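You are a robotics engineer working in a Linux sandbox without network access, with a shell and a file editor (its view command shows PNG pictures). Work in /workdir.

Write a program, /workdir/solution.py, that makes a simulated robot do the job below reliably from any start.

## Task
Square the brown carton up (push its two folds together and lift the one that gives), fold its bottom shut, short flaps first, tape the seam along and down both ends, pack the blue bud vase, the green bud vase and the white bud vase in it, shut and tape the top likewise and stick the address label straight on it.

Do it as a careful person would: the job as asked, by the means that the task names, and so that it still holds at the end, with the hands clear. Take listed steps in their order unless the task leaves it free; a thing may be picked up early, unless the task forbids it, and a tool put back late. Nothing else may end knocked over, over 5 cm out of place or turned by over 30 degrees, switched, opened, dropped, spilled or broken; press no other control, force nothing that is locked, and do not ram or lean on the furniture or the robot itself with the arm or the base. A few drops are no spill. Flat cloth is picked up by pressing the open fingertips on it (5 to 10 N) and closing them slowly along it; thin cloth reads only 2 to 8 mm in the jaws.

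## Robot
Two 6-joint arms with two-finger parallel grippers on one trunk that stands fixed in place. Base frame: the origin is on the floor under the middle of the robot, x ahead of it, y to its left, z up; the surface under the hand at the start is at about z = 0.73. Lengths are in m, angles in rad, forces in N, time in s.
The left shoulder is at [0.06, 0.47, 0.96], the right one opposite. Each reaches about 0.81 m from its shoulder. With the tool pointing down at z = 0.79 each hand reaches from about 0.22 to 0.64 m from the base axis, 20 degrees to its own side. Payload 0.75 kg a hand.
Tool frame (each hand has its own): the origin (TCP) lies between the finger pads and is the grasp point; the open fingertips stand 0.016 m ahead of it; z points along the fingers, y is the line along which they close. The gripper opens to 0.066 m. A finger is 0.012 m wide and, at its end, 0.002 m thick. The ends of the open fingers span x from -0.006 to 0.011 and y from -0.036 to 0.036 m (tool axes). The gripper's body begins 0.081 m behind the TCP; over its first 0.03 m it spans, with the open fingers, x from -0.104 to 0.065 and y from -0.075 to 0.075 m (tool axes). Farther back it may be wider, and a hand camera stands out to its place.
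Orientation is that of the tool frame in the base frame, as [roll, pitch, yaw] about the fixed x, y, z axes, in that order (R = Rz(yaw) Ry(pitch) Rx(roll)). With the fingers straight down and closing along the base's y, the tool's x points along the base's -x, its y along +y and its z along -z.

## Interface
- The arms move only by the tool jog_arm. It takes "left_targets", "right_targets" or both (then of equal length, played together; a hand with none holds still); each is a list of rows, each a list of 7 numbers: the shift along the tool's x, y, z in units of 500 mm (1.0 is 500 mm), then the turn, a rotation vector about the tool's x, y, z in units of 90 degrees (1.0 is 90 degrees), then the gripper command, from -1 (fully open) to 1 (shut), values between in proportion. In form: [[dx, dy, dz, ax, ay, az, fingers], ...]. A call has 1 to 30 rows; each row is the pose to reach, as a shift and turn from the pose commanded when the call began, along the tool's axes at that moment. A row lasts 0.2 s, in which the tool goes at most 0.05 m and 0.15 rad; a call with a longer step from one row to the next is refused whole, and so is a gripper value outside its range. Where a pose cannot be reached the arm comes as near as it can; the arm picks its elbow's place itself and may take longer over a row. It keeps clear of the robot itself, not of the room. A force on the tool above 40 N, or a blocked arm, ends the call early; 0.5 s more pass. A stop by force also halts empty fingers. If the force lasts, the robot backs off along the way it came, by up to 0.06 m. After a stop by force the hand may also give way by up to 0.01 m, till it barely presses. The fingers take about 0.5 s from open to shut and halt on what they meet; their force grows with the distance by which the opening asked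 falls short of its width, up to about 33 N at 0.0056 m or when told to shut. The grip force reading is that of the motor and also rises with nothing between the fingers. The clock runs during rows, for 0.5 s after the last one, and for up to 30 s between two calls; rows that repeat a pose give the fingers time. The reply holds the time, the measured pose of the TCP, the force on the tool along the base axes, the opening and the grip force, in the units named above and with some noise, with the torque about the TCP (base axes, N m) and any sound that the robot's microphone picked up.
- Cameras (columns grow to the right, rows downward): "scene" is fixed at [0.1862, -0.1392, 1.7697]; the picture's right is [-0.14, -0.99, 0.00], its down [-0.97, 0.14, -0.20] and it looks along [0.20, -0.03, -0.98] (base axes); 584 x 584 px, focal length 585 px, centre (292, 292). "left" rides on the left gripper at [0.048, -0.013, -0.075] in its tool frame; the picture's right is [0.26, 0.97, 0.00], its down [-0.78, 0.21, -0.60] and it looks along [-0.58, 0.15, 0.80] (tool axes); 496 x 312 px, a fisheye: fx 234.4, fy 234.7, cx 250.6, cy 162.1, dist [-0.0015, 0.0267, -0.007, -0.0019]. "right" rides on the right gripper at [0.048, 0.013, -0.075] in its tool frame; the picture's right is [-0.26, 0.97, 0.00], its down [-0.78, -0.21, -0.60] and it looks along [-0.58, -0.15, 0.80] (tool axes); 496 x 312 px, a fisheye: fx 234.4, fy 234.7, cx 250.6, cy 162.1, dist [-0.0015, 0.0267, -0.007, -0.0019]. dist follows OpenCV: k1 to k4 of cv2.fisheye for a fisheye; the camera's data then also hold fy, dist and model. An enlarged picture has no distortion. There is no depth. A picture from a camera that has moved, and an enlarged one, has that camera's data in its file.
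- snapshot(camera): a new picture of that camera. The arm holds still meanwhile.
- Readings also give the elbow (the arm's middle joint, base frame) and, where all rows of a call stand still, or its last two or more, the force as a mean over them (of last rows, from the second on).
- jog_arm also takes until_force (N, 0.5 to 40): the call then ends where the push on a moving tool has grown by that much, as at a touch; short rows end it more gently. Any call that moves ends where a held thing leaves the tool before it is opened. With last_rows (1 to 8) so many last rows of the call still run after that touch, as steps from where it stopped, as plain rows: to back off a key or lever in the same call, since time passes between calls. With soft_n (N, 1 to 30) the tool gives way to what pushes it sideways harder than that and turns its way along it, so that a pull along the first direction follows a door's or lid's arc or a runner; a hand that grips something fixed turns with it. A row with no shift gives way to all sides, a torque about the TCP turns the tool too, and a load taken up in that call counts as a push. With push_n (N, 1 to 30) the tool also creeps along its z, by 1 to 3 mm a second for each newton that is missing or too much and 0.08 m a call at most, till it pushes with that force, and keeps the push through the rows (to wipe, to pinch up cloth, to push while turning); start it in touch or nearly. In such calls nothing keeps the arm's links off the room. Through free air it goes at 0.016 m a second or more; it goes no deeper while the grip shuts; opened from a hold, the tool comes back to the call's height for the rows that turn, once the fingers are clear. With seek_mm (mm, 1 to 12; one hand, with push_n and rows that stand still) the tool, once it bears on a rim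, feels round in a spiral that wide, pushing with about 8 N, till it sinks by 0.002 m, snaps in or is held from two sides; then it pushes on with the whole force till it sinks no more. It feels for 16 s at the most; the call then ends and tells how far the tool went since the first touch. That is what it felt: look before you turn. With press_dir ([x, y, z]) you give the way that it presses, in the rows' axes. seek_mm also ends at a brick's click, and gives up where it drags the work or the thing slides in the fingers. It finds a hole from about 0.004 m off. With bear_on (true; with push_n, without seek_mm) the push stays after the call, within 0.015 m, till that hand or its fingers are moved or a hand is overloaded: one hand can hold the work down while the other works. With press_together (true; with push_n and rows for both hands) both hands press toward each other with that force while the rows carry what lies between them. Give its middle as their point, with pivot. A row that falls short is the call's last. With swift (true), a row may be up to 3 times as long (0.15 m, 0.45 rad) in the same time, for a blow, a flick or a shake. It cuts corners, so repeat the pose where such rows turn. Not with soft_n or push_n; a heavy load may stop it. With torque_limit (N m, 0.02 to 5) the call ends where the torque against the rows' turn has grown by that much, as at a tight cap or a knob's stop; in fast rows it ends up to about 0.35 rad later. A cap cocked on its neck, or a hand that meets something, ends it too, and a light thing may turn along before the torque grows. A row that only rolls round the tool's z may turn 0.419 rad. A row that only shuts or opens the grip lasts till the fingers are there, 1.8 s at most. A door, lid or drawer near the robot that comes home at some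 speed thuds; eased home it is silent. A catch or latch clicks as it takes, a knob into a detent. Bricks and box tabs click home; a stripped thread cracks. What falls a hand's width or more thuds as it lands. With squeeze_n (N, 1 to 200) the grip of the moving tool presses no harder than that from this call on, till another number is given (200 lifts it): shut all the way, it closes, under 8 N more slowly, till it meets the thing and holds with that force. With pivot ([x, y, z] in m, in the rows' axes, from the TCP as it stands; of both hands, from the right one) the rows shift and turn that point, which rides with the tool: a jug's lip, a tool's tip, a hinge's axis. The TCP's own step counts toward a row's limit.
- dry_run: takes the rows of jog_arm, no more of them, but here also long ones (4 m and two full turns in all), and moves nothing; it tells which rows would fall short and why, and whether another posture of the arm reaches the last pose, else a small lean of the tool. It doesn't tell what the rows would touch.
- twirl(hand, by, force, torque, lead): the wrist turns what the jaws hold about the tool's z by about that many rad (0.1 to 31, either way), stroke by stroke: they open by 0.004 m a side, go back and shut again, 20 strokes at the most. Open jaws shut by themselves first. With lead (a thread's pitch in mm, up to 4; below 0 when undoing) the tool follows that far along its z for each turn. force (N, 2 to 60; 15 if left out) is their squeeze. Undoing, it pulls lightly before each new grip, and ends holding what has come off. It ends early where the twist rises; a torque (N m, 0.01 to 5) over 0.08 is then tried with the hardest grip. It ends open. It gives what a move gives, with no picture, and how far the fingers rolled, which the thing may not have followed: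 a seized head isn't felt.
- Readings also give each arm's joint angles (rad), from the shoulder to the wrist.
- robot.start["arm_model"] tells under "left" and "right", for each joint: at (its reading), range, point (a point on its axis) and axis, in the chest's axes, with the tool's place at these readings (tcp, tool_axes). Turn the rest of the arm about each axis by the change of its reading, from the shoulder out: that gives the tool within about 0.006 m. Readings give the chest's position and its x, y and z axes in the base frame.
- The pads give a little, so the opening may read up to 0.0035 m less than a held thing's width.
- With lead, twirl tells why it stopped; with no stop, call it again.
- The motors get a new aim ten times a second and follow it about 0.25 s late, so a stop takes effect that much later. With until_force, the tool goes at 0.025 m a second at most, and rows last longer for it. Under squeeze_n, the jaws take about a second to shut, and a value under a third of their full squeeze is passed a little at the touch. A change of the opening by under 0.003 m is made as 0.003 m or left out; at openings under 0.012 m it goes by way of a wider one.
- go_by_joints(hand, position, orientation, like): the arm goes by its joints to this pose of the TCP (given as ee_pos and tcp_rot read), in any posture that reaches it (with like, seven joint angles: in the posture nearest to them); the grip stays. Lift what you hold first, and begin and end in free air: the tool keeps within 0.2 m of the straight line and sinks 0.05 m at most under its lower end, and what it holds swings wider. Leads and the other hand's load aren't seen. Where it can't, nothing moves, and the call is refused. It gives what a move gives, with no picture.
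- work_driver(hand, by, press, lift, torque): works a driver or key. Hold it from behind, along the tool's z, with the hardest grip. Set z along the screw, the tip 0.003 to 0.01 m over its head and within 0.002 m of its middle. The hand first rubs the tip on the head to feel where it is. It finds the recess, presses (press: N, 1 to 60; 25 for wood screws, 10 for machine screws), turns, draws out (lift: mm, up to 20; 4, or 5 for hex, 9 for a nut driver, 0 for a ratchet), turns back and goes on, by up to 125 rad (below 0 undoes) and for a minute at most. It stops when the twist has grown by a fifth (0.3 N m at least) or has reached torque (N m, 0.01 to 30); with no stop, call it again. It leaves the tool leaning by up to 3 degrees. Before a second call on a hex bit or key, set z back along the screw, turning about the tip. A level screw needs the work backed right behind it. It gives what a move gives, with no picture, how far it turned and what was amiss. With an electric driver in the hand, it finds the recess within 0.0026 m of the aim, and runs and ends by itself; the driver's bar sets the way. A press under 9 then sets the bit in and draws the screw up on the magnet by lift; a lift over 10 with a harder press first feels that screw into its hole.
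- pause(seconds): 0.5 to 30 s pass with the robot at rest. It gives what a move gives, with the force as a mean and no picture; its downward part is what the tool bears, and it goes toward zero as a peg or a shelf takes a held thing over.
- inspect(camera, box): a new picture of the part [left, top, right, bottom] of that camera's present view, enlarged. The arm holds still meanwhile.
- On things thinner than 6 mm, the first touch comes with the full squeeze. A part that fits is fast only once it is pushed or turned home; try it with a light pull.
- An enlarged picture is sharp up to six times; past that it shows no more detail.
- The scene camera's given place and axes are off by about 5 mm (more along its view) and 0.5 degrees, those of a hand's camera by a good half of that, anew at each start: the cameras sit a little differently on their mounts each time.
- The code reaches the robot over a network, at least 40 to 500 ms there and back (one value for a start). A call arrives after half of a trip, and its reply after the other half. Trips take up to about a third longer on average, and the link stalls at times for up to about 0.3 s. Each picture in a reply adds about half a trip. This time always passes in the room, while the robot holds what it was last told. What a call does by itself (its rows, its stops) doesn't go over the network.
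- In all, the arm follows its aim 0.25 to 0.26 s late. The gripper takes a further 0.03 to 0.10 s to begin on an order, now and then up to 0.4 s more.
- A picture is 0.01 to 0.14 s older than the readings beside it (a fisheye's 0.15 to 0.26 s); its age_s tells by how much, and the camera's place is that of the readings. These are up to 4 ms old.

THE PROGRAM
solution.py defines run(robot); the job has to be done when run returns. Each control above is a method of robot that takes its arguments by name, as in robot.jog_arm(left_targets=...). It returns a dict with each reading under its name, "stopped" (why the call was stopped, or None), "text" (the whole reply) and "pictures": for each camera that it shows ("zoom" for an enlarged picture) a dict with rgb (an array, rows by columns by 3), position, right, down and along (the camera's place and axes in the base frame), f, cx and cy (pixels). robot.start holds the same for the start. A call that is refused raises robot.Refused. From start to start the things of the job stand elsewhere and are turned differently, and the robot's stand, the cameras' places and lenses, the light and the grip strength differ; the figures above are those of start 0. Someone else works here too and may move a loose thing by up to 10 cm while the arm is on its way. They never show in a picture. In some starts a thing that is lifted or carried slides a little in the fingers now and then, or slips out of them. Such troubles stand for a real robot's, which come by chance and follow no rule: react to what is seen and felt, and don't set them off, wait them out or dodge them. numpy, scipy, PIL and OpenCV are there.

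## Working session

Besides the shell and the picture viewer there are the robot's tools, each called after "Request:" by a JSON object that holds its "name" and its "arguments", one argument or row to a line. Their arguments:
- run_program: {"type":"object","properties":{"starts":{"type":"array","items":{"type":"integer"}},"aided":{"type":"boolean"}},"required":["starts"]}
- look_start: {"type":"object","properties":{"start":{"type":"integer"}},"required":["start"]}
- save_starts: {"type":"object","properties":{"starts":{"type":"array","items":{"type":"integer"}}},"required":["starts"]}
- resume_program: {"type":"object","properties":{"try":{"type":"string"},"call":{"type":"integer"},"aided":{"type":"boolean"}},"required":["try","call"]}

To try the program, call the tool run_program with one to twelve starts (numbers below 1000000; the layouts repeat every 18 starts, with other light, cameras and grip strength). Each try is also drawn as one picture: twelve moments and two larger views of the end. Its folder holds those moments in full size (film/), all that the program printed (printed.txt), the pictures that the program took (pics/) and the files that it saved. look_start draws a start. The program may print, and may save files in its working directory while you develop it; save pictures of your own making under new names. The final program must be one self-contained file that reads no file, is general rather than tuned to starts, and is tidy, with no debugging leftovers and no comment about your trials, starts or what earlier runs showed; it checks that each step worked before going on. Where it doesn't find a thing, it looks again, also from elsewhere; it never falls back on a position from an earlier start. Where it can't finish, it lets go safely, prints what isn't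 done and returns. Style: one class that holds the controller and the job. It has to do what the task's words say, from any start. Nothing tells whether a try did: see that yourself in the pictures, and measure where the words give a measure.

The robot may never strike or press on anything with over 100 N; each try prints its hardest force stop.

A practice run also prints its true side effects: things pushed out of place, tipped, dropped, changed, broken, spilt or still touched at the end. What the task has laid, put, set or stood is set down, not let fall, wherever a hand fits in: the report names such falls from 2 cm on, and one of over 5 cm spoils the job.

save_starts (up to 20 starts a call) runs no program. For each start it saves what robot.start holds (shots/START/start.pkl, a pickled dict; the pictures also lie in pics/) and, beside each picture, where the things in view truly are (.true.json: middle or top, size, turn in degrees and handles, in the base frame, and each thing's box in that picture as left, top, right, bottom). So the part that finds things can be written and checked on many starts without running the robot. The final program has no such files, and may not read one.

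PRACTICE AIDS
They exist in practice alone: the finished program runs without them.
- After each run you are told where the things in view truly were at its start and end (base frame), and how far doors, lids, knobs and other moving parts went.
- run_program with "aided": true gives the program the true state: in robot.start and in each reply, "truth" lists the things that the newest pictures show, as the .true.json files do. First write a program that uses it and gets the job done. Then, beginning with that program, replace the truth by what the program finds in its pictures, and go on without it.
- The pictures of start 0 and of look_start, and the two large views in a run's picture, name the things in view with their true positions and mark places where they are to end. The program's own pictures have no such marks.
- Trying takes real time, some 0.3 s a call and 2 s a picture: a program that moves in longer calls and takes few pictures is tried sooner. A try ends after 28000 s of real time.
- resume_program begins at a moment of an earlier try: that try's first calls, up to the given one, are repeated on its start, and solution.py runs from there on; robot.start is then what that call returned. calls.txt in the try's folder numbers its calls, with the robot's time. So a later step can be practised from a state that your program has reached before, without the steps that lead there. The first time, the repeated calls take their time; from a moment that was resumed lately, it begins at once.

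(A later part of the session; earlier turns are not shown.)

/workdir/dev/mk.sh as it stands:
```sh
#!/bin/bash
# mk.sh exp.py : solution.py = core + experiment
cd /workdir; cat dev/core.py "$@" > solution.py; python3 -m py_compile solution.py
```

```bash
cd /workdir/src; cat 7_find.py; cat x/llib.py; cat x/l1.py; cat dev.py
```

```text
    # ------------------------------------------------------------ finding things

    def find_flat(self, guess=(0.42, -0.22, -np.pi / 2), reach=0.28):
        """Place of the flat carton, and the scene view that shows it."""
        self.scene = self.snapshot('scene')
        place, score = seek(self.true(self.scene), 'brown', flat_shape, guess, reach, np.arange(-90, 90, 4) * DEG, 0.006)
        view = self.zoom([*place[:2], TABLE], 0.24)
        place, share, _ = refine(self.true(view), 'brown', flat_shape, place, [0.02, 0.02, 0.1])
        if score < 0.2 or share < 0.4:
            raise Trouble('the flat carton was not found')
        return place, view

    def measure_flat(self, count):
        """Finds the flat carton and calibrates the arms and cameras on it."""
        self.park()
        place, view = self.find_flat()
        for _ in range(3):
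            views, first = [view], place
            for side in SIDES:
                views += self.tour(side, [*place[:2], TABLE], 0.34, count)
                self.park(side)
            place, view = self.find_flat(first, 0.14)
            if norm(place[:2] - first[:2]) < 0.003 and abs(place[2] - first[2]) < DEG:
                break
        else:
            raise Trouble('the flat carton does not keep still')
        for _ in range(2):
            traced = [(view, len(self.places), trace_flat(*self.true(view), place)) for view in views]
            sightings = self.sightings + [sighting for sighting in traced if sighting[2] is not None]
            self.errors, places = calibrate(sightings, self.places + [place], self.errors)
            place = places[-1]
        self.sightings, self.places = [(dict(view, rgb=None, maps=None), k, edges) for view, k, edges in sightings], places
        if min(sum(view['camera'] == side for view, _, _ in sightings) for side in SIDES) < 3:
            raise Trouble('the hands did not see enough of the flat carton')
        self.note_tube([*place, FLAT_SKEW])

    def search(self, what, centre, half, tour, fit):
        """Looks with the scene camera, whose view an arm may block, and then along a hand's tour till the fit succeeds."""
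        views = self.true(self.zoom(centre, half))
        for view in tour:
            views += self.true(view)
            for some in (views, views[1:])[:len(views) - 1]:
                found = fit(some)
                if found is not None:
                    return found
        raise Trouble(what + ' was not found')

    def search_table(self, what, side, centre, distance, fit):
        return self.search(what, centre, 0.25, self.tour(side, centre, distance, 5, (60, 72, 85)), fit)

    def ground(self, points):
        """Height of what a vase would stand on at these points."""
        over_board = block_distance(board_blocks(self.board)[0], points * [1, 1, 0] + BOARD_TOP * Z) < 0.001
        return np.where(over_board, BOARD_TOP, TABLE)

    def note_vase(self, colour, foot):
        self.vases[colour], self.blocks[colour] = foot, vase_blocks(foot)

    def find_vases(self, colours):
        """Finds the board and the vases that are still to be packed."""
        def fit(views):
            board, score = seek(views, 'wood', board_shape, [0.38, 0.08, 0], 0.22, np.arange(0, 180, 5) * DEG)
            self.board, share, _ = refine(views, 'wood', board_shape, board, [0.02, 0.02, 0.1])
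            feet = [seek_vase(views, colour, np.array([*board[:2], BOARD_TOP]), 0.2, self.ground) for colour in colours]
            return feet if score > 0.2 and share > 0.4 and all(foot is not None for foot in feet) else None

        guess = (0.38, 0.08) if self.board is None else self.board[:2]
        for colour, foot in zip(colours, self.search_table('a vase', 'left', [*guess, BOARD_TOP], 0.32, fit)):
            self.note_vase(colour, foot)
        self.blocks['board'] = board_blocks(self.board)

    def find_label(self):
        def fit(views):
            feeder, _ = seek(views, 'navy', feeder_shape, [0.55, 0.05, 0], 0.25, np.arange(-45, 45, 6) * DEG, 0.005)
            label, score = seek(views, 'paper', label_shape, feeder * [1, 1, 0], 0.045, np.arange(-60, 61, 4) * DEG, 0.003)
            label, share, _ = refine(views, 'paper', label_shape, label, [0.02, 0.02, 0.1], (0.006, 0.003))
            return label if score > 0.18 and share > 0.4 else None

        guess = (0.53, 0.06) if self.label is None else self.label[:2]
        self.label = self.search_table('the label', 'left', [*guess, LABEL_Z], 0.28, fit)
        self.blocks['feeder'] = feeder_blocks(self.label)

    def find_gun(self):
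        """Finds the tape gun on the right of the table or, if it was not laid back, any way round where it fell."""
        def fit(views):
            gun, score = seek(views, 'red', gun_shape, [*guess[:2], 0], reach, np.arange(-turn, turn + 1, 4) * DEG)
            gun, share, hits = refine(views, 'red', gun_shape, gun, [0.02, 0.02, 0.1])
            return gun if score > 0.2 and share > 0.4 and hits > 40 else None

        if self.gun_home is None:
            centre, guess, reach, turn = (0.42, -0.58), (0.56, -0.62), 0.22, 60
        else:
            centre, guess, reach, turn = self.fallen, self.fallen, 0.27, 180
        self.gun = self.search_table('the tape gun', 'right', [*centre[:2], GUN_Z], 0.36, fit)
        self.blocks['gun'] = gun_blocks(self.gun)

    def keep_watch(self):
        """Looks whether someone has moved the things that stand about, and finds those anew that look different."""
        self.park()
        before, self.watched = self.watched, self.snapshot('scene')
        finders = [(list(self.vases), partial(self.find_vases, list(self.vases))), (['feeder'], self.find_label), (['gun'], self.find_gun)]
        self.note('watch', [round(float(changed(*self.true(before or self.watched, self.watched), self.blocks[name])), 2) for names, _ in finders for name in names if name in self.blocks])  # dev
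        for names, find in finders if before else ():
            if any(changed(*self.true(before, self.watched), self.blocks[name]) > 0.4 for name in names if name in self.blocks):
                with suppress(Trouble):
                    find()
                self.park()
        if self.site is not None and min(work_margins(self.site, self.obstacles(['carton']), self.edge)) < 0:
            self.site = plan_work(self.obstacles(['carton']), self.edge)[0]

    def note_carton(self, solids, place):
        self.blocks['carton'] = carton_blocks(solids, level(*place[:2], TABLE, place[2]))

    def note_tube(self, tube):
        self.tube, self.stands = np.array(tube), False
        self.note_carton(tube_shape(self.tube, self.upright), self.tube)

    def find_tube(self):
        """Measures the opened carton as it lies, from the scene camera and the right hand. Tells how well it fits."""
        guess, shape = self.tube, partial(tube_shape, shut=self.upright)
        self.park('left')
        views = [*self.tour('right', [*guess[:2], 0.79], 0.36, 2, (35, 50))]
        self.park('right')
        views.append(self.zoom([*guess[:2], 0.8], 0.3))
        fits = []
        for skew in np.array([90] if self.upright else [90, 65, 40, 20, 5]) * DEG:
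            start, _ = seek(self.true(views[-1]), 'brown', shape, skewed(guess, skew), 0.12, np.arange(-40, 41, 4) * DEG, 0.005)
            fits.append(refine(self.true(*views), 'brown', shape, start, [0.02, 0.02, 0.1, 0.3], (0.02, 0.012, 0.006, 0.003)))
            if fits[-1][1] > 0.7:
                break
        tube, share, _ = max(fits, key=lambda fit: fit[1])
        self.note('tube', tube[:2], tube[2:] / DEG, share)  # dev
        if share < 0.4:
            raise Trouble('the lying carton was not found')
        self.note_tube(tube)
        return share

    def measure_tube(self):
        """Measures the lying carton, however far it has been opened."""
        if self.lifted:
            self.find_tube()
            self.lifted = self.tube[3] > 5 * DEG
        if not self.lifted:
            self.measure_flat(3)

    def lies_still(self):
        view = self.true(self.zoom([*self.tube[:2], TABLE], 0.26))
        now, share, _ = refine(view, 'brown', lambda p: tube_shape([*p, self.tube[3]], self.upright), self.tube[:3],
                               [0.02, 0.02, 0.1], (0.02, 0.01, 0.004))
        leniency = 1 + 2 * np.sin(self.tube[3])
        self.note('lies', (now - self.tube[:3]) * [1000, 1000, 1 / DEG], share)  # dev
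        return share > 0.45 and np.all(np.abs(now - self.tube[:3]) < leniency * np.array([0.004, 0.004, 2 * DEG]))

    def note_box(self, place, short, long):
        """Notes where the carton is expected to stand, square, with its short and long flaps at these angles."""
        self.box, self.stands = np.array([*place[:3], np.pi / 2, *np.array([short, long, short, long]) * DEG]), True
        self.note_carton(box_shape(self.box, self.upright), self.box)

    def fit_box(self, views, guess, reaches=(0.015, 0.008, 0.004, 0.003)):
        spread = [0.02, 0.02, 0.1, 0.05] + [0.15] * 4
        return refine(views, 'brown', partial(box_shape, upright=self.upright), guess, spread, reaches)[:2]

    def find_box(self):
        """Measures the standing carton, whose flaps may not be as expected, with all cameras. Tells how well it fits."""
        def sought(flaps, degrees):
            shape, turns = partial(box_shape, upright=self.upright), np.arange(-degrees, degrees + 1, 4) * DEG
            return seek(self.true(views[0]), 'brown', shape, [*self.box[:3], np.pi / 2, *flaps], 0.14, turns)[0]

        self.park()
        views = [self.zoom(standing(self.box, self.upright)[:3, 3] + 0.03 * Z, 0.27)]
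        guess = sought(self.box[4:], 40)
        self.note_carton(box_shape(guess, self.upright), guess)
        for side in SIDES:
            views += self.tour(side, standing(guess, self.upright)[:3, 3], 0.36, 1, (40, 50, 60))
            self.park(side)
        fits = [self.fit_box(self.true(*views), guess)]
        for flaps in FLAP_STATES if fits[0][1] < 0.65 or self.retrying else ():
            fits.append(self.fit_box(self.true(*views), sought(np.tile(flaps, 2) * DEG, 88)))
        box, share = max(fits, key=lambda fit: fit[1] + 0.03 * (fit is fits[0]))
        self.note('box', box[:2], box[2:] / DEG, [round(fit[1], 2) for fit in fits[1:]], share)  # dev
        if share < 0.5:
            raise Trouble('the standing carton was not found')
        box[4:] = np.roll(box[4:], 2 * (abs(wrap(box[2] - self.site[2])) > np.pi / 2))
        box[2] = self.site[2] + wrap(2 * (box[2] - self.site[2])) / 2
        self.box = box
        self.note_carton(box_shape(box, self.upright), box)
        return share

    def find_carton(self, shut):
        """Finds out whether the carton lies or stands and, once its bottom is shut, which way up."""
        lying_fit = standing_fit = 0
        self.upright, self.tube = shut, laid(self.site) if shut else self.tube
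        with suppress(Trouble):
            lying_fit = self.find_tube()
        self.upright = False
        self.note_box(self.site, 90 * shut, 90 * shut)
        with suppress(Trouble):
            standing_fit = self.find_box()
        if not lying_fit and not standing_fit:
            raise Trouble('the carton was not found')
        if lying_fit > standing_fit:
            self.upright = shut
            self.note_tube(self.tube)
        elif shut and not self.seam_is_taped():
            self.upright = True
            self.note_box(self.box, 0, 0)

    def follow_box(self, angles=None):
        """Checks with the scene camera that the carton has shifted little, and gives its frame as it stands now."""
        self.box[4:] = self.box[4:] if angles is None else np.array(angles) * DEG
        view = self.true(self.zoom(standing(self.box, self.upright)[:3, 3], 0.22))
        now, share = self.fit_box(view, self.box, (0.015, 0.008, 0.004))
        self.note('still', (now - self.box)[:2] * 1000, (now - self.box)[2:] / DEG, share)  # dev
        if share < 0.45 or norm(now[:2] - self.box[:2]) > 0.018 or abs(now[2] - self.box[2]) > 8 * DEG:
            raise Trouble('the carton has been moved')
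        self.box[:3] = now[:3]
        return standing(self.box, self.upright)

def lprobe(J,frame,tag):
    J.zoom(frame[:3,3],0.3); B=true_box(J.robot.things)
    if B is None: return print(tag,'unseen')
    B=B@pose(0*Z,spin(2,np.pi*(B[:3,0]@frame[:3,0]<0)))@pose(0*Z,spin(0,np.pi))
    if not hasattr(J,'gauge'): J.gauge=frame[:3,3]-B[:3,3]
    B=shifted(B,J.gauge); D=inverse(frame)@B; r=J.robot.last
    th=np.arctan2(D[2,1],D[1,1])/DEG
    print(' LP',tag,'theta %.0f'%th,'axis',np.round(D[1:3,0]/DEG).astype(int),'pos',np.round(D[:3,3]*1000).astype(int),
      *[s[0]+str(np.round(apply(inverse(B),tip_of(J.at(s),-0.001))*1000).astype(int))+' e'+str(np.round(frame[:3,:3].T@(J.at(s)-J.goal(s))[:3,3]*1000).astype(int)) for s in SIDES])
def lprobe(J,frame,tag):
    J.zoom(frame[:3,3],0.3); B=true_box(J.robot.things)
    if B is None: return print(tag,'unseen')
    B=B@pose(0*Z,spin(2,np.pi*(B[:3,0]@frame[:3,0]<0)))@pose(0*Z,spin(0,np.pi))
    if not hasattr(J,'gauge'): J.gauge=frame[:3,3]-B[:3,3]
    B=shifted(B,J.gauge); D=inverse(frame)@B; r=J.robot.last
    th=np.arctan2(D[2,1],D[1,1])/DEG
    print(' LP',tag,'theta %.0f'%th,'axis',np.round(D[1:3,0]/DEG).astype(int),'pos',np.round(D[:3,3]*1000).astype(int),
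      *[s[0]+str(np.round(apply(inverse(B),tip_of(J.at(s),-0.001))*1000).astype(int))+' e'+str(np.round(frame[:3,:3].T@(J.at(s)-J.goal(s))[:3,3]*1000).astype(int)) for s in SIDES])
STATE='123_start4029/m6'
def experiment(J):
    J.find_box(); J.mark('lay')
    frame = J.clamp(0.043, -0.005, J.site); lprobe(J,frame,'clamp')
    for sp in [(0.036,0.012),(0.03,0.028),(0.018,0.036),(0.005,0.044),(0.005,0.044),(-0.005,0.035),(-0.012,0.023),(-0.02,0.012),(-0.027,0)]:
        J.both(frame,0.005,clamping,(*sp,0,CLAMP)); lprobe(J,frame,sp)
    J.both(frame, 0.008, clamping, (-0.027, 0), (-0.027, 0, 0.02), (-0.02, 0.08, 0.025)); lprobe(J,frame,'end')


# ================================================================ development only
import pickle, time, traceback, builtins
LOG = open('log.txt', 'w', buffering=1)
def print(*a, loud=False):
    builtins.print(*a, file=LOG)
    if loud or globals().get('LOUD'): builtins.print(*a)
np.set_printoptions(precision=3, suppress=True, linewidth=200)


def true_box(things):
    A, B = [], []
    side = {'left': (-0.10175, 0, 0.0445), 'right': (0.10175, 0, 0.0445), 'front': (0, 0.06675, 0.048), 'back': (0, -0.06675, 0.048)}
    for t in things:
        w = t['name'].split()
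        if w[:2] != ['brown', 'carton'] or w[-1] == 'inside': continue
        x, y, h = side['front' if len(w) == 2 else w[2]]
        if w[-1] == 'flap': A.append([x, y, h if w[3] == 'top' else -h]); B.append(t['pivot'])
        else: A.append([x, y, 0]); B.append(t['centre'])
    if len(A) < 3: return None
    A, B = np.array(A), np.array(B); R = Rotation.align_vectors(B - B.mean(0), A - A.mean(0))[0].as_matrix()
    return pose(B.mean(0) - R @ A.mean(0), R)


def true_gun(things, guess):
    g = [t for t in things if t['name'] == 'red tape gun']
    if not g: return None
    g = g[0]
    def T(v): return pose(guess[:3, 3] + v[:3], Rotation.from_rotvec(v[3:]).as_matrix() @ guess[:3, :3])
    def f(v):
        G = T(v); x = G[:3, 0]
        r = [G[:3] @ [-0.1415, 0.051, 0, 1] - g['centre'], G[:3] @ [-0.2345, 0.0335, 0, 1] - g['handles'][0], [0.1 * (np.arccos(G[2, 2]) - g['tilt'] * DEG)], 0.002 * v[3:], [0.1 * (x[1] * np.cos(g['yaw'] * DEG) - x[0] * np.sin(g['yaw'] * DEG))]]
        r.append([0.5 * (np.abs(G[2, :3]) @ [0.307, 0.125, 0.058] - g['foot_top_z'][1] + g['foot_top_z'][0])])
        return np.concatenate(r)
    return T(min((least_squares(f, np.r_[0, 0, 0, guess[:3, 1] * a]) for a in (0.01, 0.3, -0.3)), key=lambda r: r.cost).x)


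class Spy:
    """Passes calls on to the robot and keeps the last reply, the truth and the time."""
    def __init__(self, robot):
        self.inner, self.start, self.Refused = robot, robot.start, robot.Refused
        self.things, self.known, self.time, self.calls, self.last = [], {}, 0, 0, robot.start
    def __getattr__(self, name):
        def call(**k):
            try: r = getattr(self.inner, name)(**k)
            except self.Refused as e:
                print('   refused', name, str(e)[:120]); raise
            self.calls += 1; self.time = r.get('time', self.time)
            if 'left_ee_pos' in r: self.last = r
            if r.get('truth'):
                self.things = r['truth']
                for t in r['truth']: self.known[t['name']] = t
            extra = [l[:150] for l in r['text'].split('\n') if l and ('reach' in l or not l.startswith(('left', 'right', 'time', 'chest', 'stops so far', 'heard: rip')))]
            if extra and name in ('jog_arm', 'go_by_joints'): print('   >>', self.calls, extra)
            return r
        return call


class Dev(Packer):
    def __init__(self, robot, state=None):
        self.shots = []; self.tag = ''; self.log = []
        super().__init__(Spy(robot))
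        if state:
            d = pickle.load(open('/workdir/runs/' + state + '.pkl', 'rb')); self.robot.calls = d.pop('calls'); self.robot.known = d.pop('known')
            d['order'] = {s: Order(*o) for s, o in d['order'].items()}
            d['load'] = {s: Load(*o) for s, o in d['load'].items()}
            self.__dict__.update(d); self.stands = d.get('stands', self.box is not None)
            if self.leads['left'][1, 1] > 0.011: self.leads = {side: np.zeros((2, 6)) for side in SIDES}
            if 'STOOD' in globals(): self.__dict__.update(STOOD)
    def developed(self, picture, camera):
        v = super().developed(picture, camera)
        with open('shots.stream', 'ab') as f: pickle.dump(dict({k: x for k, x in v.items() if k != 'maps'}, call=self.robot.calls, truth=self.robot.things, tag=self.tag, errors=self.errors.copy(), white=np.median(self.whites[camera], axis=0) if self.whites[camera] else np.ones(3), qs=dict(self.q)), f)
        return v
    def play(self, orders, *a, **k):
        super().play(orders, *a, **k); self.jot(orders, 'jog')
    def send_by_joints(self, side, order):
        r = super().send_by_joints(side, order); self.jot([side], 'joints'); return r
    def jot(self, sides, how):
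        r = self.robot.last
        self.log += [(s, how, self.q[s].copy(), tuple(self.order[s]), np.r_[r[s + '_force'], r[s + '_wrist_torque']], self.tag, self.load[s].mass) for s in sides]
    def mark(self, name):
        self.wait(0.5)
        d = {k: v for k, v in self.__dict__.items() if k not in ('robot', 'shots', 'sightings', 'log') and not callable(v)}
        d['order'] = {s: tuple(o) for s, o in self.order.items()}; d['load'] = {s: tuple(o) for s, o in self.load.items()}; d['calls'] = self.robot.calls; d['known'] = self.robot.known
        d['sightings'] = [({k: x for k, x in v.items() if k not in ('maps', 'rgb')}, k, e) for v, k, e in self.sightings]
        pickle.dump(d, open(name + '.pkl', 'wb')); print('MARK', name, 'call', self.robot.calls, 't', self.robot.time)
    def note(self, *what): print('  ', *what)
    def attempt(self, name, step):
        self.tag = name; self.count = getattr(self, 'count', -1) + 1; self.mark('m%d' % self.count); print('STEP', self.count, name)
        try: return super().attempt(name, step)
        finally:
            self.see('after'); self.vrep()
            if self.box is not None and 'label' in name: self.lab('label')
    def recover(self):
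        print('TROUBLE', self.count, 'call', self.robot.calls, traceback.format_exc().strip().split('\n')[-1][-90:], loud=True); print(traceback.format_exc()[-900:]); self.rep(); self.see('trouble', half=0.4)
        print('  things', [(t['name'], t['centre'], t.get('tilt')) for t in self.robot.things if 'carton' not in t['name']])
        try: return super().recover()
        except Exception: print('IN RECOVER', traceback.format_exc()[-500:]); raise
    def save(self):
        pickle.dump(dict(shots=self.shots, errors=self.errors, known=self.robot.known, log=self.log), open('shots.pkl', 'wb'))
    def flaps(self):
        return ' '.join(''.join(w[0] for w in t['name'].split()[2:]) + '=%.1f' % t['now'] for t in sorted(self.robot.things, key=lambda t: t['name']) if 'now' in t)
    def grasp_from_truth(self):
        G0 = self.at('right') @ inverse(self.grasp); G = true_gun(self.robot.things, G0); B = true_box(self.robot.things)
        if G is None or B is None: return print('   gun unseen')
        G = shifted(G, standing(self.box, self.upright)[:3, 3] - B[:3, 3]) if not hasattr(self, 'gauge') else shifted(G, self.gauge)
        D = inverse(G0) @ G
        print('    gun slip', np.round(rotation_vector(D[:3, :3]) / DEG, 1), np.round(D[:3, 3] * 1000), 'roller', apply(inverse(standing(self.box, self.upright)), G[:3, 3]) - LONG_H * Z, self.opening['right'], len(self.heard), self.heard[-1:])
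        return G
    def lab(self, tag):
        self.zoom(standing(self.box, True)[:3, 3] + 0.05 * Z, 0.12); B = true_box(self.robot.things)
        for t in self.robot.things:
            if t['name'] == 'address label' and B is not None:
                B = B @ pose(0 * Z, spin(2, np.pi * (B[:3, 0] @ toward(self.box[2]) < 0)))
                print('   ', tag, np.round(1000 * (apply(inverse(B), t['centre']) - (LONG_H + CARD / 2) * Z), 1), 'yaw %.1f' % ((t['yaw'] - bearing(B[:3, 0]) / DEG) % 180 - 90), t['tilt'], t['foot_top_z'], 'box', B[:2, 3], round(bearing(B[:3, 0]) / DEG, 1))
    def vrep(self):
        B = true_box(self.robot.things)
        if B is not None and self.box is not None:
            if B[2, 2] < 0: return
            B = B @ pose(0 * Z, spin(2, np.pi * (B[:3, 0] @ toward(self.box[2]) < 0)))
            print('    vases', *[(np.round(1000 * (apply(inverse(B), t['centre']) + (LONG_H - CARD / 2 - 0.035) * Z)).astype(int).tolist(), t['tilt']) for t in self.robot.things if t['name'] == 'bud vase'])
    def legs(self, views, frame, side):
        for view in views:
            v = self.true(view)[0]; d = np.arange(0.004, 0.06, 0.002); spots = grid([-SIGN[side] * (HALF_L + CARD)], [0], LONG_H - d)
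            middle, *sides = (np.log(colours_at(v, apply(frame, spots + y * Y))) for y in (0.012, -0.04, 0.04))
            print('    leg', side, ''.join('#' if c > 0.1 else '.' for c in np.minimum(*(norm(middle - s) for s in sides))), '(4mm + 2mm each)')
            yield view
    def rep(self, tag=''):
        r = self.robot.last
        print(' ', tag, *[f"{s[0]} {tip_of(self.at(s))} e{np.round((self.at(s) - self.goal(s))[:3, 3] * 1000).astype(int)} F{np.round(r[s + '_force']).astype(int)}" for s in SIDES])
    def see(self, tag='', at=(0.39, -0.2, 0.82), half=0.22):
        self.tag = tag; self.zoom(np.array(at), half); B = true_box(self.robot.things)
        print(f' [{self.robot.time:.0f}] {tag}:', self.flaps(), '' if B is None else f'box {B[:3, 3]} yaw {bearing(B[:3, 0]) / DEG:.1f} z {B[:3, 2].round(2)}')
        return B


def run(robot):
    job = Dev(robot, globals().get('STATE'))
    t0 = time.time()
    try: experiment(job)
    except Exception: print(traceback.format_exc()[-600:], loud=True)
    finally: job.save(); print('end', job.robot.time, 'calls', job.robot.calls, 'real %.0f' % (time.time() - t0), 'step', getattr(job, 'count', None), 'MB', __import__('resource').getrusage(0).ru_maxrss // 1024, loud=True)
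```

```bash
cd /workdir/src; cat 1_base.py 2_models.py
```

```text
"""Squares a flat carton, shuts and tapes its bottom, packs three vases, shuts and tapes its top and labels it.

The carton's frame has its origin in the middle of the carton, x along the seam toward the near end,
y toward the front wall (the right arm's side) and z along the tube.
"""
import itertools
import re
from collections import namedtuple
from contextlib import suppress
from functools import partial

import cv2
import numpy as np
from scipy.optimize import least_squares
from scipy.spatial.transform import Rotation

DEG = np.pi / 180
X, Y, Z = np.eye(3)
SIDES = ('left', 'right')
TABLE = 0.73

# Arms
SIGN = {'left': -1.0, 'right': 1.0}
SHOULDER = {'left': np.array([0.06, 0.47, 0.96]), 'right': np.array([0.06, -0.47, 0.96])}
UPPER_ARM, ELBOW_BEND, FOREARM, HAND = 0.30594, 0.1962, 0.3, 0.1997
JOINT_LOW = np.array([-3.054, -1.815, 0.035, -3.054, -1.8326, -3.054])
JOINT_HIGH = np.array([3.054, 1.2217, 3.1067, 3.054, 2.199, 3.054])
JOINT_FRICTION = np.array([0.003, 0.009, 0.009, 0.0033, 0.0048, 0.004])
LOAD_FRICTION = np.array([0, 0.487, 0, 0, 0, 0])
JOINT_STIFFNESS = np.array([140.0, 265, 227, 50, 50, 15])
TIP, WIDE = 0.016, 0.066

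# Carton: half of its inner length and width, half heights at the long and short hinges, flap and card
HALF_L, HALF_W, LONG_H, SHORT_H, FLAP, CARD = 0.1, 0.065, 0.048, 0.0445, 0.066, 0.0035
FLAT_SKEW = 2 * DEG


# ---------------------------------------------------------------- geometry

def spin(axis, angle):
    """Rotation about a base axis; an array of angles gives an array of rotations."""
    i, j = (axis + 1) % 3, (axis + 2) % 3
    R = np.zeros(np.shape(angle) + (3, 3))
    R[..., axis, axis] = 1
    R[..., i, i] = R[..., j, j] = np.cos(angle)
    R[..., j, i] = np.sin(angle)
    R[..., i, j] = -R[..., j, i]
    return R


def pose(position, R=np.eye(3)):
    T = np.zeros(np.shape(R)[:-2] + (4, 4))
    T[..., :3, :3], T[..., :3, 3], T[..., 3, 3] = R, position, 1
    return T


def level(x, y, z, yaw):
    return pose([x, y, z], spin(2, yaw))


def inverse(T):
    return pose(-T[:3, :3].T @ T[:3, 3], T[:3, :3].T)


def apply(T, points):
    """Points given in the frame T (or in each of an array of frames), in the frame that T is given in."""
    points = np.asarray(points, float)
    if T.ndim == 2:
        return points @ T[:3, :3].T + T[:3, 3]
    return points @ T[:, :3, :3].transpose(0, 2, 1) + T[:, None, :3, 3]


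def shifted(T, offset):
    return pose(T[:3, 3] + offset, T[:3, :3])


def split(waypoint):
    """Pose and push of a waypoint, which is a pose alone or a pose with a force to push with."""
    return waypoint if isinstance(waypoint, tuple) else (waypoint, np.zeros(3))


def carry(T, waypoints):
    """Waypoints given in the frame T, in the frame that T is given in."""
    return [(T @ place, T[:3, :3] @ push) for place, push in map(split, waypoints)]


def raised(waypoint, height):
    return shifted(split(waypoint)[0], height * Z)


def above(side, waypoint, height):
    """The pose from which a hand comes down to a waypoint: higher, and a little nearer to its shoulder."""
    T = split(waypoint)[0]
    return shifted(T, height * (Z + 0.3 * unit((SHOULDER[side] - T[:3, 3]) * [1, 1, 0])))


def twist(vector):
    """The pose for a shift and a rotation vector."""
    return pose(vector[:3], Rotation.from_rotvec(vector[3:]).as_matrix())


def rotation_vector(R):
    return Rotation.from_matrix(R).as_rotvec()


def norm(v):
    return np.linalg.norm(v, axis=-1)


def unit(v):
    return np.asarray(v, float) / (norm(v)[..., None] + 1e-12)


def wrap(angle):
    return (angle + np.pi) % (2 * np.pi) - np.pi


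def bearing(v):
    return np.arctan2(v[1], v[0])


def toward(heading):
    return np.array([np.cos(heading), np.sin(heading), 0.0])


def apart(A, B):
    """Distance and angle between two poses."""
    return norm(A[:3, 3] - B[:3, 3]), np.arccos(np.clip((np.sum(A[:3, :3] * B[:3, :3]) - 1) / 2, -1, 1))


def between(A, B, count):
    """So many poses on the straight way from A to B, B being the last."""
    parts = np.arange(1, count + 1)[:, None] / count
    turns = Rotation.from_rotvec(parts * rotation_vector(A[:3, :3].T @ B[:3, :3])).as_matrix()
    return list(pose(A[:3, 3] + parts * (B[:3, 3] - A[:3, 3]), A[:3, :3] @ turns))


def filled(waypoints):
    """The poses of waypoints, with more on the straight ways between them."""
    poses = [split(waypoint)[0] for waypoint in waypoints]
    return poses[:1] + [T for A, B in zip(poses, poses[1:]) for T in between(A, B, 1 + int(np.divide(apart(A, B), (0.04, 0.15)).max()))]


def tool(heading, pitch, roll=0.0):
    """Orientation of a tool that points toward a heading, pitch degrees below level; at roll 0 its camera is under it."""
    return spin(2, heading) @ spin(1, (90 + pitch) * DEG) @ spin(2, roll * DEG)


def tip_at(point, R, x=0.003, y=0.0):
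    """Tool pose that brings the spot (x, y) of the fingers' end to a point."""
    return pose(np.asarray(point) - R @ [x, y, TIP], R)


def tip_of(T, x=0.003, y=0.0):
    return apply(T, [x, y, TIP])


# ---------------------------------------------------------------- kinematics

def chain(side, q):
    """Tool pose, elbow, wrist and joint axes of a posture, or of an array of postures."""
    s, q = SIGN[side], np.asarray(q).T
    waist = spin(2, s * q[0])
    elbow = SHOULDER[side] + (waist @ spin(1, q[1] + ELBOW_BEND))[..., 2] * UPPER_ARM
    fore = waist @ spin(1, q[1] + q[2])
    wrist = elbow + fore[..., 2] * FOREARM
    rolled = fore @ spin(2, s * q[3])
    R = rolled @ spin(1, q[4]) @ spin(2, s * q[5])
    axes = [s * waist[..., 2], waist[..., 1], waist[..., 1], s * fore[..., 2], rolled[..., 1], s * R[..., 2]]
    return pose(wrist + R[..., 2] * HAND, R), elbow, wrist, np.array(axes)


def forward(side, q):
    return chain(side, q)[0]


def postures(side, T):
    """The joint angles that give a tool pose: with the wrist bent either way, or none."""
    wrist = T[:3, 3] - HAND * T[:3, 2] - SHOULDER[side]
    cosine = (wrist @ wrist - UPPER_ARM ** 2 - FOREARM ** 2) / (2 * UPPER_ARM * FOREARM)
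    if abs(cosine) > 0.975:
        return []
    s, waist, bend = SIGN[side], bearing(wrist), np.arccos(cosine)
    shoulder = (np.arctan2(norm(wrist[:2]), wrist[2]) - ELBOW_BEND
                - np.arctan2(FOREARM * np.sin(bend), UPPER_ARM + FOREARM * cosine))
    M = (spin(2, waist) @ spin(1, shoulder + bend + ELBOW_BEND)).T @ T[:3, :3]
    a, b, c = np.arctan2(M[1, 2], M[0, 2]), np.arccos(np.clip(M[2, 2], -1, 1)), np.arctan2(M[2, 1], -M[2, 0])
    arm = [s * waist, shoulder, bend + ELBOW_BEND]
    return [np.array(arm + [s * a, b, s * c]), np.array(arm + [s * wrap(a + np.pi), -b, s * wrap(c + np.pi)])]


def within_reach(side, T):
    """A pose, drawn toward the shoulder if it lies a little beyond the arm's reach."""
    wrist = T[:3, 3] - HAND * T[:3, 2] - SHOULDER[side]
    return shifted(T, -unit(wrist) * np.clip(norm(wrist) - 0.598, 0, 0.025))


def give(side, q, force, load):
    """How far the soft joints yield to the arm's weight, to a push with that force and to a load (mass, centre)."""
    T, elbow, wrist, axes = chain(side, q)
    pivots = np.array([SHOULDER[side], SHOULDER[side], elbow, wrist, wrist, wrist])
    upper, fore, hand = elbow - SHOULDER[side], wrist - elbow, T[:3, 3] - wrist
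    arms = np.array([0 * Z, 0.059 * upper + 0.046 * fore + 0.012 * hand, 0.019 * fore + 0.008 * hand,
                     0.055 * hand, 0.04 * hand, 0 * Z])
    moments = np.cross(T[:3, 3] - pivots, force) + np.cross(apply(T, load[1]) - pivots, 9.81 * load[0] * Z)
    return np.sum(axes * (np.cross(arms, Z) + moments / JOINT_STIFFNESS[:, None]), axis=1)


def grid(*ranges):
    return np.array(list(itertools.product(*ranges)), float)


def hand_points(side, opening):
    """Points on the outside of a hand, in its tool frame."""
    half = 500 * opening
    fingers = [grid((back, 0, front), (-y - half, -half, half, y + half), [z])
               for back, front, y, z in ((-1, 7, 2, 16), (-10, 12, 10, 0), (-19, 19, 24, -24), (-28, 28, 32, -50))]
    rail = [grid((-20, 0, 20), (-76, -52, 52, 76), (-70, -98)), grid((-40, 30), (-26, 0, 26), (-70, -98))]
    camera = grid((42, 65), (4 * SIGN[side], 24 * SIGN[side]), (-68, -92))
    housing = grid((-112, -92, -72, -50), (-28, 0, 28), (-94, -134))
    wrist = grid((-32, 0, 32), (-32, 0, 32), (-134, -165, -200, -230))
    return np.vstack(fingers + rail + [camera, housing, wrist]) / 1000


HAND_BALLS = np.array([[0, 0, -0.025], [0, -0.045, -0.085], [0, 0.045, -0.085], [-0.08, 0, -0.114],
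                       [0.053, 0, -0.08], [0, 0, -0.14], [0, 0, -0.2]])
BALL_RADII = np.array([0.045, 0.045, 0.045, 0.047, 0.03, 0.05, 0.05] + [0.05] * 5 + [0.06] * 4)


def arm_balls(side, q):
    """Centres of the balls that cover an arm, for an array of postures."""
    T, elbow, wrist, _ = chain(side, q)
    fore = [wrist + (elbow - wrist) * part for part in (0.2, 0.4, 0.6, 0.8, 1.0)]
    upper = [elbow + (SHOULDER[side] - elbow) * part for part in (0.25, 0.5, 0.75, 1.0)]
    return np.concatenate([apply(T, HAND_BALLS), np.stack(fore + upper, axis=1)], axis=1)


def block_distance(block, points):
    """Distance of points from a block (pose, half sizes, or radius and half height); negative inside it."""
    local = (points - block[0][:3, 3]) @ block[0][:3, :3]
    if len(block[1]) == 2:
        local = np.stack([norm(local[..., :2]), local[..., 2]], axis=-1)
    over = np.abs(local) - block[1]
    return norm(np.maximum(over, 0)) + np.minimum(over.max(axis=-1), 0)


def follow(side, q, poses):
    """Postures for a row of poses, each the nearest to the one before; None if a pose is out of reach."""
    found = []
    for T in poses:
        options = postures(side, T)
        if not options:
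            return None
        for option in options:
            option[3::2] = q[3::2] + wrap(option[3::2] - q[3::2])
        q = options[np.abs(np.array(options) - q).sum(axis=1).argmin()]
        found.append(q)
    return np.array(found)


def ease(qs):
    """How far (rad) postures stay from the joints' ends, from a straight arm and from a straight wrist."""
    qs = np.atleast_2d(qs)
    flipped = np.ptp(np.sign(qs[:, 4])) > 0
    return min((qs - JOINT_LOW).min(), (JOINT_HIGH - qs).min(), qs[:, 2].min() - 0.55,
               -0.1 if flipped else np.abs(qs[:, 4]).min() - 0.08)


def easiest(side, waypoints):
    """The postures that take an arm through waypoints with the most ease; None if there are none."""
    poses = [split(waypoint)[0] for waypoint in waypoints]
    ways = [follow(side, q, poses) for q in postures(side, poses[0])]
    ways = [qs for qs in ways if qs is not None]
    return max(ways, key=lambda qs: min(ease(qs), 0.3) + 0.01 * np.sign(qs[0, 4])) if ways else None


def room(side, qs, blocks, points):
    """Distance of an arm, whose hand has these points, from each block (rows) in each posture (columns)."""
    hand, balls = apply(forward(side, qs), points), arm_balls(side, qs)[:, 6:-3]
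    return np.array([np.minimum(block_distance(block, hand).min(axis=1),
                                (block_distance(block, balls) - BALL_RADII[6:-3]).min(axis=1)) for block in blocks])


def arm_gap(left, right):
    """Distance between the arms for each pair of postures."""
    spans = norm(arm_balls('left', left)[:, :, None] - arm_balls('right', right)[:, None])
    return (spans - BALL_RADII - BALL_RADII[:, None]).min(axis=(1, 2))


# ---------------------------------------------------------------- shapes of the things, each a list of convex solids

CUBE = grid((0, 1), (0, 1), (0, 1))
RING = np.array([toward(angle) for angle in np.arange(20) * np.pi / 10])
VASE_HEIGHT, VASE_RADIUS, BOARD_TOP, LABEL_Z = 0.07, 0.0265, TABLE + 0.012, TABLE + 0.075
LABEL_HALF = np.array([0.051, 0.03, 0.0001])
BOARD_HALF, FEEDER_HALF = np.array([0.095, 0.085, 0.006]), np.array([0.06, 0.06, 0.0375])
GUN_Z = TABLE + 0.029
GUN_HUB, GUN_HANDLE = np.array([-0.106, 0.06, 0.0]), np.array([-0.227, 0.033, 0.0])


def brick(centre, half):
    return np.asarray(centre) + (2 * CUBE - 1) * half


def drum(centre, *rings):
    """A round solid through the rings (radius, height)."""
    return np.vstack([centre + RING * radius + Z * height for radius, height in rings])


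def placed(T, solids):
    return [apply(T, solid) for solid in solids]


def carton(skew, upper, lower):
    """Walls and flaps in the carton's frame; the flaps' angles, inward, go near, front, far, back."""
    u, v = X * HALF_L, toward(skew) * HALF_W
    corners, solids = [u - v, u + v, v - u, -u - v, u - v], []
    for k in range(4):
        start, edge, height = corners[k], corners[k + 1] - corners[k], LONG_H if k % 2 else SHORT_H
        along = edge / np.hypot(edge[0], edge[1])
        out = np.array([along[1], -along[0], 0])
        solids.append(start - Z * height + CUBE @ [edge, 2 * height * Z, out * CARD])
        for up, angle in ((Z, upper[k]), (-Z, lower[k])):
            reach, face = up * np.cos(angle) - out * np.sin(angle), out * np.cos(angle) + up * np.sin(angle)
            hinge = start + along * 0.004 + (out - face) * CARD / 2 + up * height
            solids.append(hinge + CUBE @ [edge - along * 0.008, reach * FLAP, face * CARD])
    return solids


def lying(x, y, yaw, skew):
    """Frame of a carton that lies on a long wall; its upper flaps are those toward the robot."""
    return pose([x, y, TABLE + CARD + HALF_W * np.sin(skew)], spin(2, yaw) @ spin(0, np.pi / 2))


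FLAT_CARTON = carton(FLAT_SKEW, np.zeros(4), np.zeros(4))


def flat_shape(p):
    return placed(lying(*p, FLAT_SKEW), FLAT_CARTON)


def tube_shape(p, shut):
    return placed(lying(*p), carton(p[3], np.zeros(4), np.full(4, np.pi / 2 * shut)))


def standing(p, upright):
    """Frame of a carton (x, y, yaw) that stands on its shut bottom, or else on the edges of its open top flaps."""
    return level(p[0], p[1], TABLE + LONG_H + (CARD / 2 if upright else FLAP), p[2])


def box_shape(p, upright):
    """A standing carton: x, y, yaw, skew and the angles of its four upper flaps."""
    return placed(standing(p, upright), carton(p[3], p[4:8], np.full(4, np.pi / 2 * upright)))


def board_shape(p):
    return placed(level(p[0], p[1], TABLE + BOARD_HALF[2], p[2]), [brick(0 * Z, BOARD_HALF)])


def feeder_shape(p):
    return placed(level(p[0], p[1], (TABLE + LABEL_Z) / 2, p[2]), [brick(0 * Z, FEEDER_HALF)])


def label_shape(p, height=LABEL_Z):
    return placed(level(p[0], p[1], height, p[2]), [brick(0 * Z, LABEL_HALF)])


def held_label_shape(p):
    """The free part of a label that the hand holds: place and yaw of its far end, its lean and that end's height."""
    return placed(level(p[0], p[1], p[4], p[2]) @ pose(0 * Z, spin(1, p[3])), [brick(-0.034 * X, LABEL_HALF * [2 / 3, 1, 1])])


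# The red parts of the tape gun. Its frame lies in the roller, x toward the nose, z out of the hub.
GUN_RED = [drum(GUN_HUB, (0.037, 0.0235), (0.037, 0.0245)),
           np.vstack([GUN_HANDLE + octant * ([0.0575, 0.0035, 0.009] + 0.007 * unit(CUBE[1:7])) for octant in 2 * CUBE - 1])]


def gun_shape(p):
    return placed(level(p[0], p[1], GUN_Z, p[2]), GUN_RED)


GLAZE = [drum(0 * Z, (0.0215, 0.025), (0.0232, 0.032), (0.0208, 0.042), (0.0143, 0.051), (0.008, 0.056)),
         drum(0 * Z, (0.0088, 0.056), (0.0088, 0.064)), drum(0 * Z, (0.0112, 0.0685), (0.0112, 0.07))]


def vase_shape(foot, colour):
    """The glazed part of a vase; below it is a brown sleeve. The darker the glaze, the more of its edge is lost in gloss."""
    swell = {'blue': 1.0, 'green': 1.035, 'white': 1.095}[colour]
    return [solid * [swell, swell, 1] + foot for solid in GLAZE]


def vase_blocks(foot):
    return [(pose(foot + 0.022 * Z), (VASE_RADIUS, 0.022)), (pose(foot + 0.055 * Z), (0.014, 0.015))]


def board_blocks(p):
    return [(level(p[0], p[1], TABLE + BOARD_HALF[2], p[2]), BOARD_HALF)]


def feeder_blocks(p):
    frame = level(p[0], p[1], LABEL_Z, p[2])
    return [(frame @ pose([0.032, 0, -FEEDER_HALF[2]]), FEEDER_HALF), (frame, LABEL_HALF)]


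def gun_blocks(p):
    frame = level(p[0], p[1], GUN_Z, p[2])
    return [(frame @ pose(GUN_HUB), (0.056, 0.03)), (frame @ pose([-0.22, 0.03, 0]), (0.075, 0.018, 0.03)),
            (frame @ pose([-0.03, 0.01, 0]), (0.045, 0.028, 0.03))]


def carton_blocks(solids, frame):
    """A block round the carton's solids, along the axes of a frame."""
    corners = apply(inverse(frame), np.vstack(solids))
    return [(frame @ pose((corners.min(axis=0) + corners.max(axis=0)) / 2), np.ptp(corners, axis=0) / 2)]
```

```bash
cd /workdir; grep -h " LP" runs/124_start4024/log.txt; echo; grep -h " LP" runs/125_start4029/log.txt; cat dev/lg.sh; cat dev/sum.sh; cat src/mk.sh; cat src/mock.py | head -80
```

```text
 LP clamp theta 0 axis [-1  0] pos [0 0 0] l[103  45  -6] e[ 0  0 -1] r[-102   44   -5] e[2 3 0]
 LP (0.036, 0.012) theta 8 axis [-1 -1] pos [ 0 -7  9] l[103  47  -5] e[ 0  2 -3] r[-103   44   -5] e[ 1  3 -1]
 LP (0.03, 0.028) theta 20 axis [-1  0] pos [  0 -12  16] l[102  46  -5] e[-1  1 -1] r[-102   45   -4] e[ 2  2 -1]
 LP (0.018, 0.036) theta 27 axis [0 0] pos [  0 -21  19] l[103  46  -5] e[-1  4 -1] r[-102   45   -5] e[ 1  3 -1]
 LP (0.005, 0.044) theta 40 axis [0 0] pos [ -1 -30  17] l[102  46  -5] e[-1  3 -1] r[-102   45   -5] e[ 1  3 -2]
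 LP (0.005, 0.044) theta 40 axis [0 0] pos [ -1 -30  17] l[103  46  -5] e[-1  3 -1] r[-102   45   -4] e[ 1  2 -1]
 LP (-0.005, 0.035) theta 44 axis [0 0] pos [ -1 -39  14] l[103  41 -11] e[-1  3 -1] r[-101   41   -9] e[1 2 1]
 LP (-0.012, 0.023) theta 47 axis [0 0] pos [  0 -47  11] l[102  37 -18] e[-1  3  3] r[-102   35  -18] e[1 2 2]
 LP (-0.02, 0.012) theta 53 axis [0 0] pos [  0 -59   7] l[103  32 -29] e[0 4 2] r[-103   30  -29] e[1 2 1]
 LP (-0.027, 0) theta 59 axis [0 0] pos [  0 -70   1] l[102  26 -39] e[-1  4  3] r[-102   24  -39] e[2 1 2]
 LP end theta 90 axis [3 0] pos [  2 -62 -46] l[129 124 -34] e[ 1  0 -3] r[-128  123  -50] e[ 0  1 -2]

 LP clamp theta -0 axis [0 0] pos [0 0 0] l[105  46  -6] e[ 2  2 -1] r[-103   43   -4] e[1 1 1]
 LP (0.036, 0.012) theta 8 axis [ 1 -1] pos [ 0 -6 10] l[105  45  -5] e[ 1  4 -2] r[-103   43   -5] e[1 1 0]
 LP (0.03, 0.028) theta 21 axis [0 0] pos [  1 -10  17] l[105  45  -6] e[ 2  4 -1] r[-103   43   -5] e[1 2 0]
 LP (0.018, 0.036) theta 28 axis [ 0 -1] pos [  0 -21  20] l[104  46  -6] e[ 1  4 -1] r[-104   43   -5] e[0 2 1]
 LP (0.005, 0.044) theta 119 axis [ 0 -2] pos [-2 26  0] l[104  49  -7] e[ 1  4 -3] r[-104   44   -4] e[0 2 0]
 LP (0.005, 0.044) theta 107 axis [ 1 -2] pos [-1 17 -4] l[104  50  -6] e[ 1  4 -2] r[-104   46   -4] e[0 1 0]
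 LP (-0.005, 0.035) theta 73 axis [ 0 -2] pos [ -2 -22 -12] l[104  52  -5] e[ 0  4 -2] r[-104   47   -5] e[-1  1  1]
 LP (-0.012, 0.023) theta 86 axis [ 0 -2] pos [ -1 -18 -27] l[103  53  -5] e[ 0  3 -1] r[-104   47   -4] e[0 1 0]
 LP (-0.02, 0.012) theta 87 axis [ 0 -2] pos [ -1 -25 -37] l[103  53  -5] e[0 3 0] r[-104   47   -5] e[0 1 0]
 LP (-0.027, 0) theta 90 axis [1 0] pos [  1 -29 -46] l[103  47  -5] e[1 5 1] r[-105   47   -5] e[0 1 2]
 LP end theta 90 axis [1 0] pos [  1 -30 -46] l[127 126  -9] e[0 2 0] r[-131  124  -12] e[-2  0 -1]
#!/bin/bash
# lg.sh run [grep -v pattern]: compact log
grep -v -E "^ +(File|~|\^|self\.|return|try:|step\(|raise|for |Traceback)|^Traceback|^$|^   gun \[|${2:-zzzz}" /workdir/runs/$1/log.txt | cut -c1-${W:-210}
#!/bin/bash
# sum.sh RUNPREFIX: compact per-start summary of taping and checks
for d in /workdir/runs/$1_start*; do f=$d/log.txt; [ -f $f ] || continue
echo "$(basename $d) grip $(grep -m1 '   handle' $f | awk '{print $3}') dabs $(grep -c '^   gun \[ *-\?0.14 ' $f) legs $(grep '    leg ' $f | awk '{s=$3; sub(/\.\..*/,"",s); printf "%d ",2+2*length(s)}') label $(grep 'label on' $f | tail -1 | sed 's/.*\[\(.*\)\].*/\1/' | tr -s ' ') hold $(grep '   hold' $f | sed 's/.*hold //' | tr -d ' \n')"
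done
#!/bin/bash
# mk.sh [dev file]: builds solution.py (final when no argument)
cd /workdir/src; cat [0-9]_*.py > lib.py
if [ -n "$1" ]; then cat lib.py dev.py "$1" > ../solution.py; else cat lib.py main.py | grep -v '# dev$' > ../solution.py; fi
python3 -m py_compile ../solution.py
"""Kinematic mock: ideal physics and perception, checks of reach and clearance."""
import sys,pickle,time,traceback,collections,os
import numpy as np
import lib
from lib import *
np.set_printoptions(precision=3,suppress=True,linewidth=200)
L=pickle.load(open('/workdir/src/layouts.pkl','rb'))
PAT={'blue':(0.0475,0.043),'green':(-0.0485,0.0355),'white':(0.005,-0.043)}
def outline_pts(solids): 
    P=np.vstack(solids); return np.vstack([P]+[(P+np.roll(P,k,0))/2 for k in(1,2,4)])
def layout(seed):
    r=np.random.default_rng(seed)
    if seed<18:
        l=L[seed]; return dict(flat=l['flat'].copy(),board=l['board'].copy(),label=l['label'].copy(),gun=l['gun'].copy(),vases={c:f.copy() for c,f in l['vases'].items()})
    while True:
        l=L[r.integers(18)]; sh=np.array([r.uniform(-.02,.02),r.uniform(-.025,.025),0])
        j=lambda p,a:p+sh+np.array([r.uniform(-.02,.02),r.uniform(-.02,.02),r.uniform(-a,a)*DEG])
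        flat,board,label,gun=j(l['flat'],15),j(l['board'],180),j(l['label'],10),j(l['gun'],10)
        F=apply(level(*flat[:2],TABLE,flat[2]),FLAT_POINTS); B=apply(board_blocks(board)[0][0],grid(np.linspace(-.095,.095,7),np.linspace(-.085,.085,7),[0]))
        if spare(F,board_blocks(board)+feeder_blocks(label)+gun_blocks(gun))<0.015 or spare(B,feeder_blocks(label))<0.008: continue
        if not(0.32<board[0]<0.43 and -0.03<board[1]<0.2 and 0.36<flat[0]<0.51 and -128*DEG<flat[2]<-44*DEG and 0.47<label[0]<0.61 and -22*DEG<label[2]<33*DEG and -20*DEG<gun[2]<25*DEG and .5<gun[0]<.66 and -.74<gun[1]<-.43): continue
        return dict(flat=flat,board=board,label=label,gun=gun,vases={c:apply(level(*board[:2],BOARD_TOP,board[2]),[*p,0]) for c,p in PAT.items()})
class Refused(Exception): pass
class Robot:
    Refused=Refused; last=collections.defaultdict(int)
    def __init__(s):
        s.start={'text':''}
        for side,p in(('left',[.345,.08,.981]),('right',[.409,-.291,.981])):
            s.start[side+'_joint angles']=np.insert(postures(side,pose(p,tool(0,90)))[0],2,0); s.start[side+'_opening']=WIDE
class Mock(Packer):
    def __init__(s,seed):
        super().__init__(Robot()); s.W=layout(seed); s.r=np.random.default_rng(seed+1000); s.worst={}; s.notes=[]; s.tag=''; s.troubles=[]; s.rows=0
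        s.E=s.r.normal(size=30)*ERROR_SPREAD*0.8
    def jit(s,mm,deg): return np.r_[s.r.uniform(-mm,mm,2)/1000,s.r.uniform(-deg,deg)*DEG]
    def where(s): return '/'.join(f.name for f in traceback.extract_stack() if f.filename.endswith('lib.py') and f.name not in('work','attempt','glide','settle','play','swing','ferry','both','<lambda>'))[-60:]
    def low(s,key,v):
        if v<s.worst.get(key,(9,))[0]: s.worst[key]=(float(v),s.where())
    def check(s,ways,jog):
        n=max(map(len,ways.values())); Q={side:(np.array(ways[side]) if side in ways else np.tile(s.order[side].aim,(n,1))) for side in SIDES}
        T={side:Q[side]+s.offsets(side) for side in SIDES}
        s.low('arms',arm_gap(T['left'],T['right']).min())
        for side in ways:
            q=Q[side]; s.low('limit',min((q-JOINT_LOW).min(),(JOINT_HIGH-q).min()))
            if jog and n>1: s.low('wrist',np.abs(q[:,4]).min()); s.low('elbow',q[:,2].min()-ELBOW_BEND)
            P=np.vstack([hand_points(side,s.grip[side]),s.load[side].points])
            s.low('body',room(side,q,BODY,hand_points(side,s.grip[side])).min()+0.016); s.low('easel',room(side,T[side],[EASEL],hand_points(side,s.grip[side])).min())
            w=s.where()
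            for name,blocks in s.blocks.items():
                if name in('robot','easel','unknown'): continue
                if name=='carton' and(jog and not w.endswith('travel')): continue
                if name=='gun' and('_gun' in w and side=='right'): continue
                if name=='feeder' and 'take_label' in w: continue
                if (name=='board' or name in COLOURS) and w.endswith('make_room') or name=='board' and 'vase' in w: continue
                if name in COLOURS and name in s.tag and 'vase' in w: continue
                s.low('vase' if name in COLOURS else name,room(side,T[side],blocks,P).min())
    def play(s,orders,grips=(),**o):
        s.grip.update(grips); s.check({side:[x.aim for x in w] for side,w in orders.items()},True); s.rows+=len(next(iter(orders.values())))
        for side,w in orders.items():
            s.order[side]=w[-1]; s.q[side]=w[-1].aim.copy(); s.opening[side]=max(s.grip[side],0.021 if s.load[side].name else 0.003)
        s.heard.append('rip')
    def send_by_joints(s,side,order):
        a=s.order[side].aim; s.check({side:np.linspace(a,order.aim,3+int(np.abs(order.aim-a).max()/0.08))},False)
        s.order[side]=order; s.q[side]=order.aim.copy(); return {'stopped':None,'text':''}
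    def wait(s,t): pass
    def learn(s,*a): pass
    def note(s,*a): s.notes.append(a)
    def rep(s,*a): pass
    def legs(s,v,*a): return v
    def snapshot(s,c): return {'camera':c,'maps':collections.defaultdict(int)}
    def zoom(s,*a): return {'camera':'scene'}
    def true(s,*v): return list(v)
    def find_flat(s,*a): return s.W['flat'].copy(),{'camera':'scene'}
    def lies_still(s): return True
    def seam_is_taped(s): s.park(); return True
    def measure_grasp(s): pass
    def note_tube(s,t):
        super().note_tube(t)
        if 'drag_flat' in s.where() and 'measure' not in s.where(): s.W['flat']=np.array(t[:3])+s.jit(5,2.5)
    def find_vases(s,colours):
        if s.where().endswith('make_room'):
```

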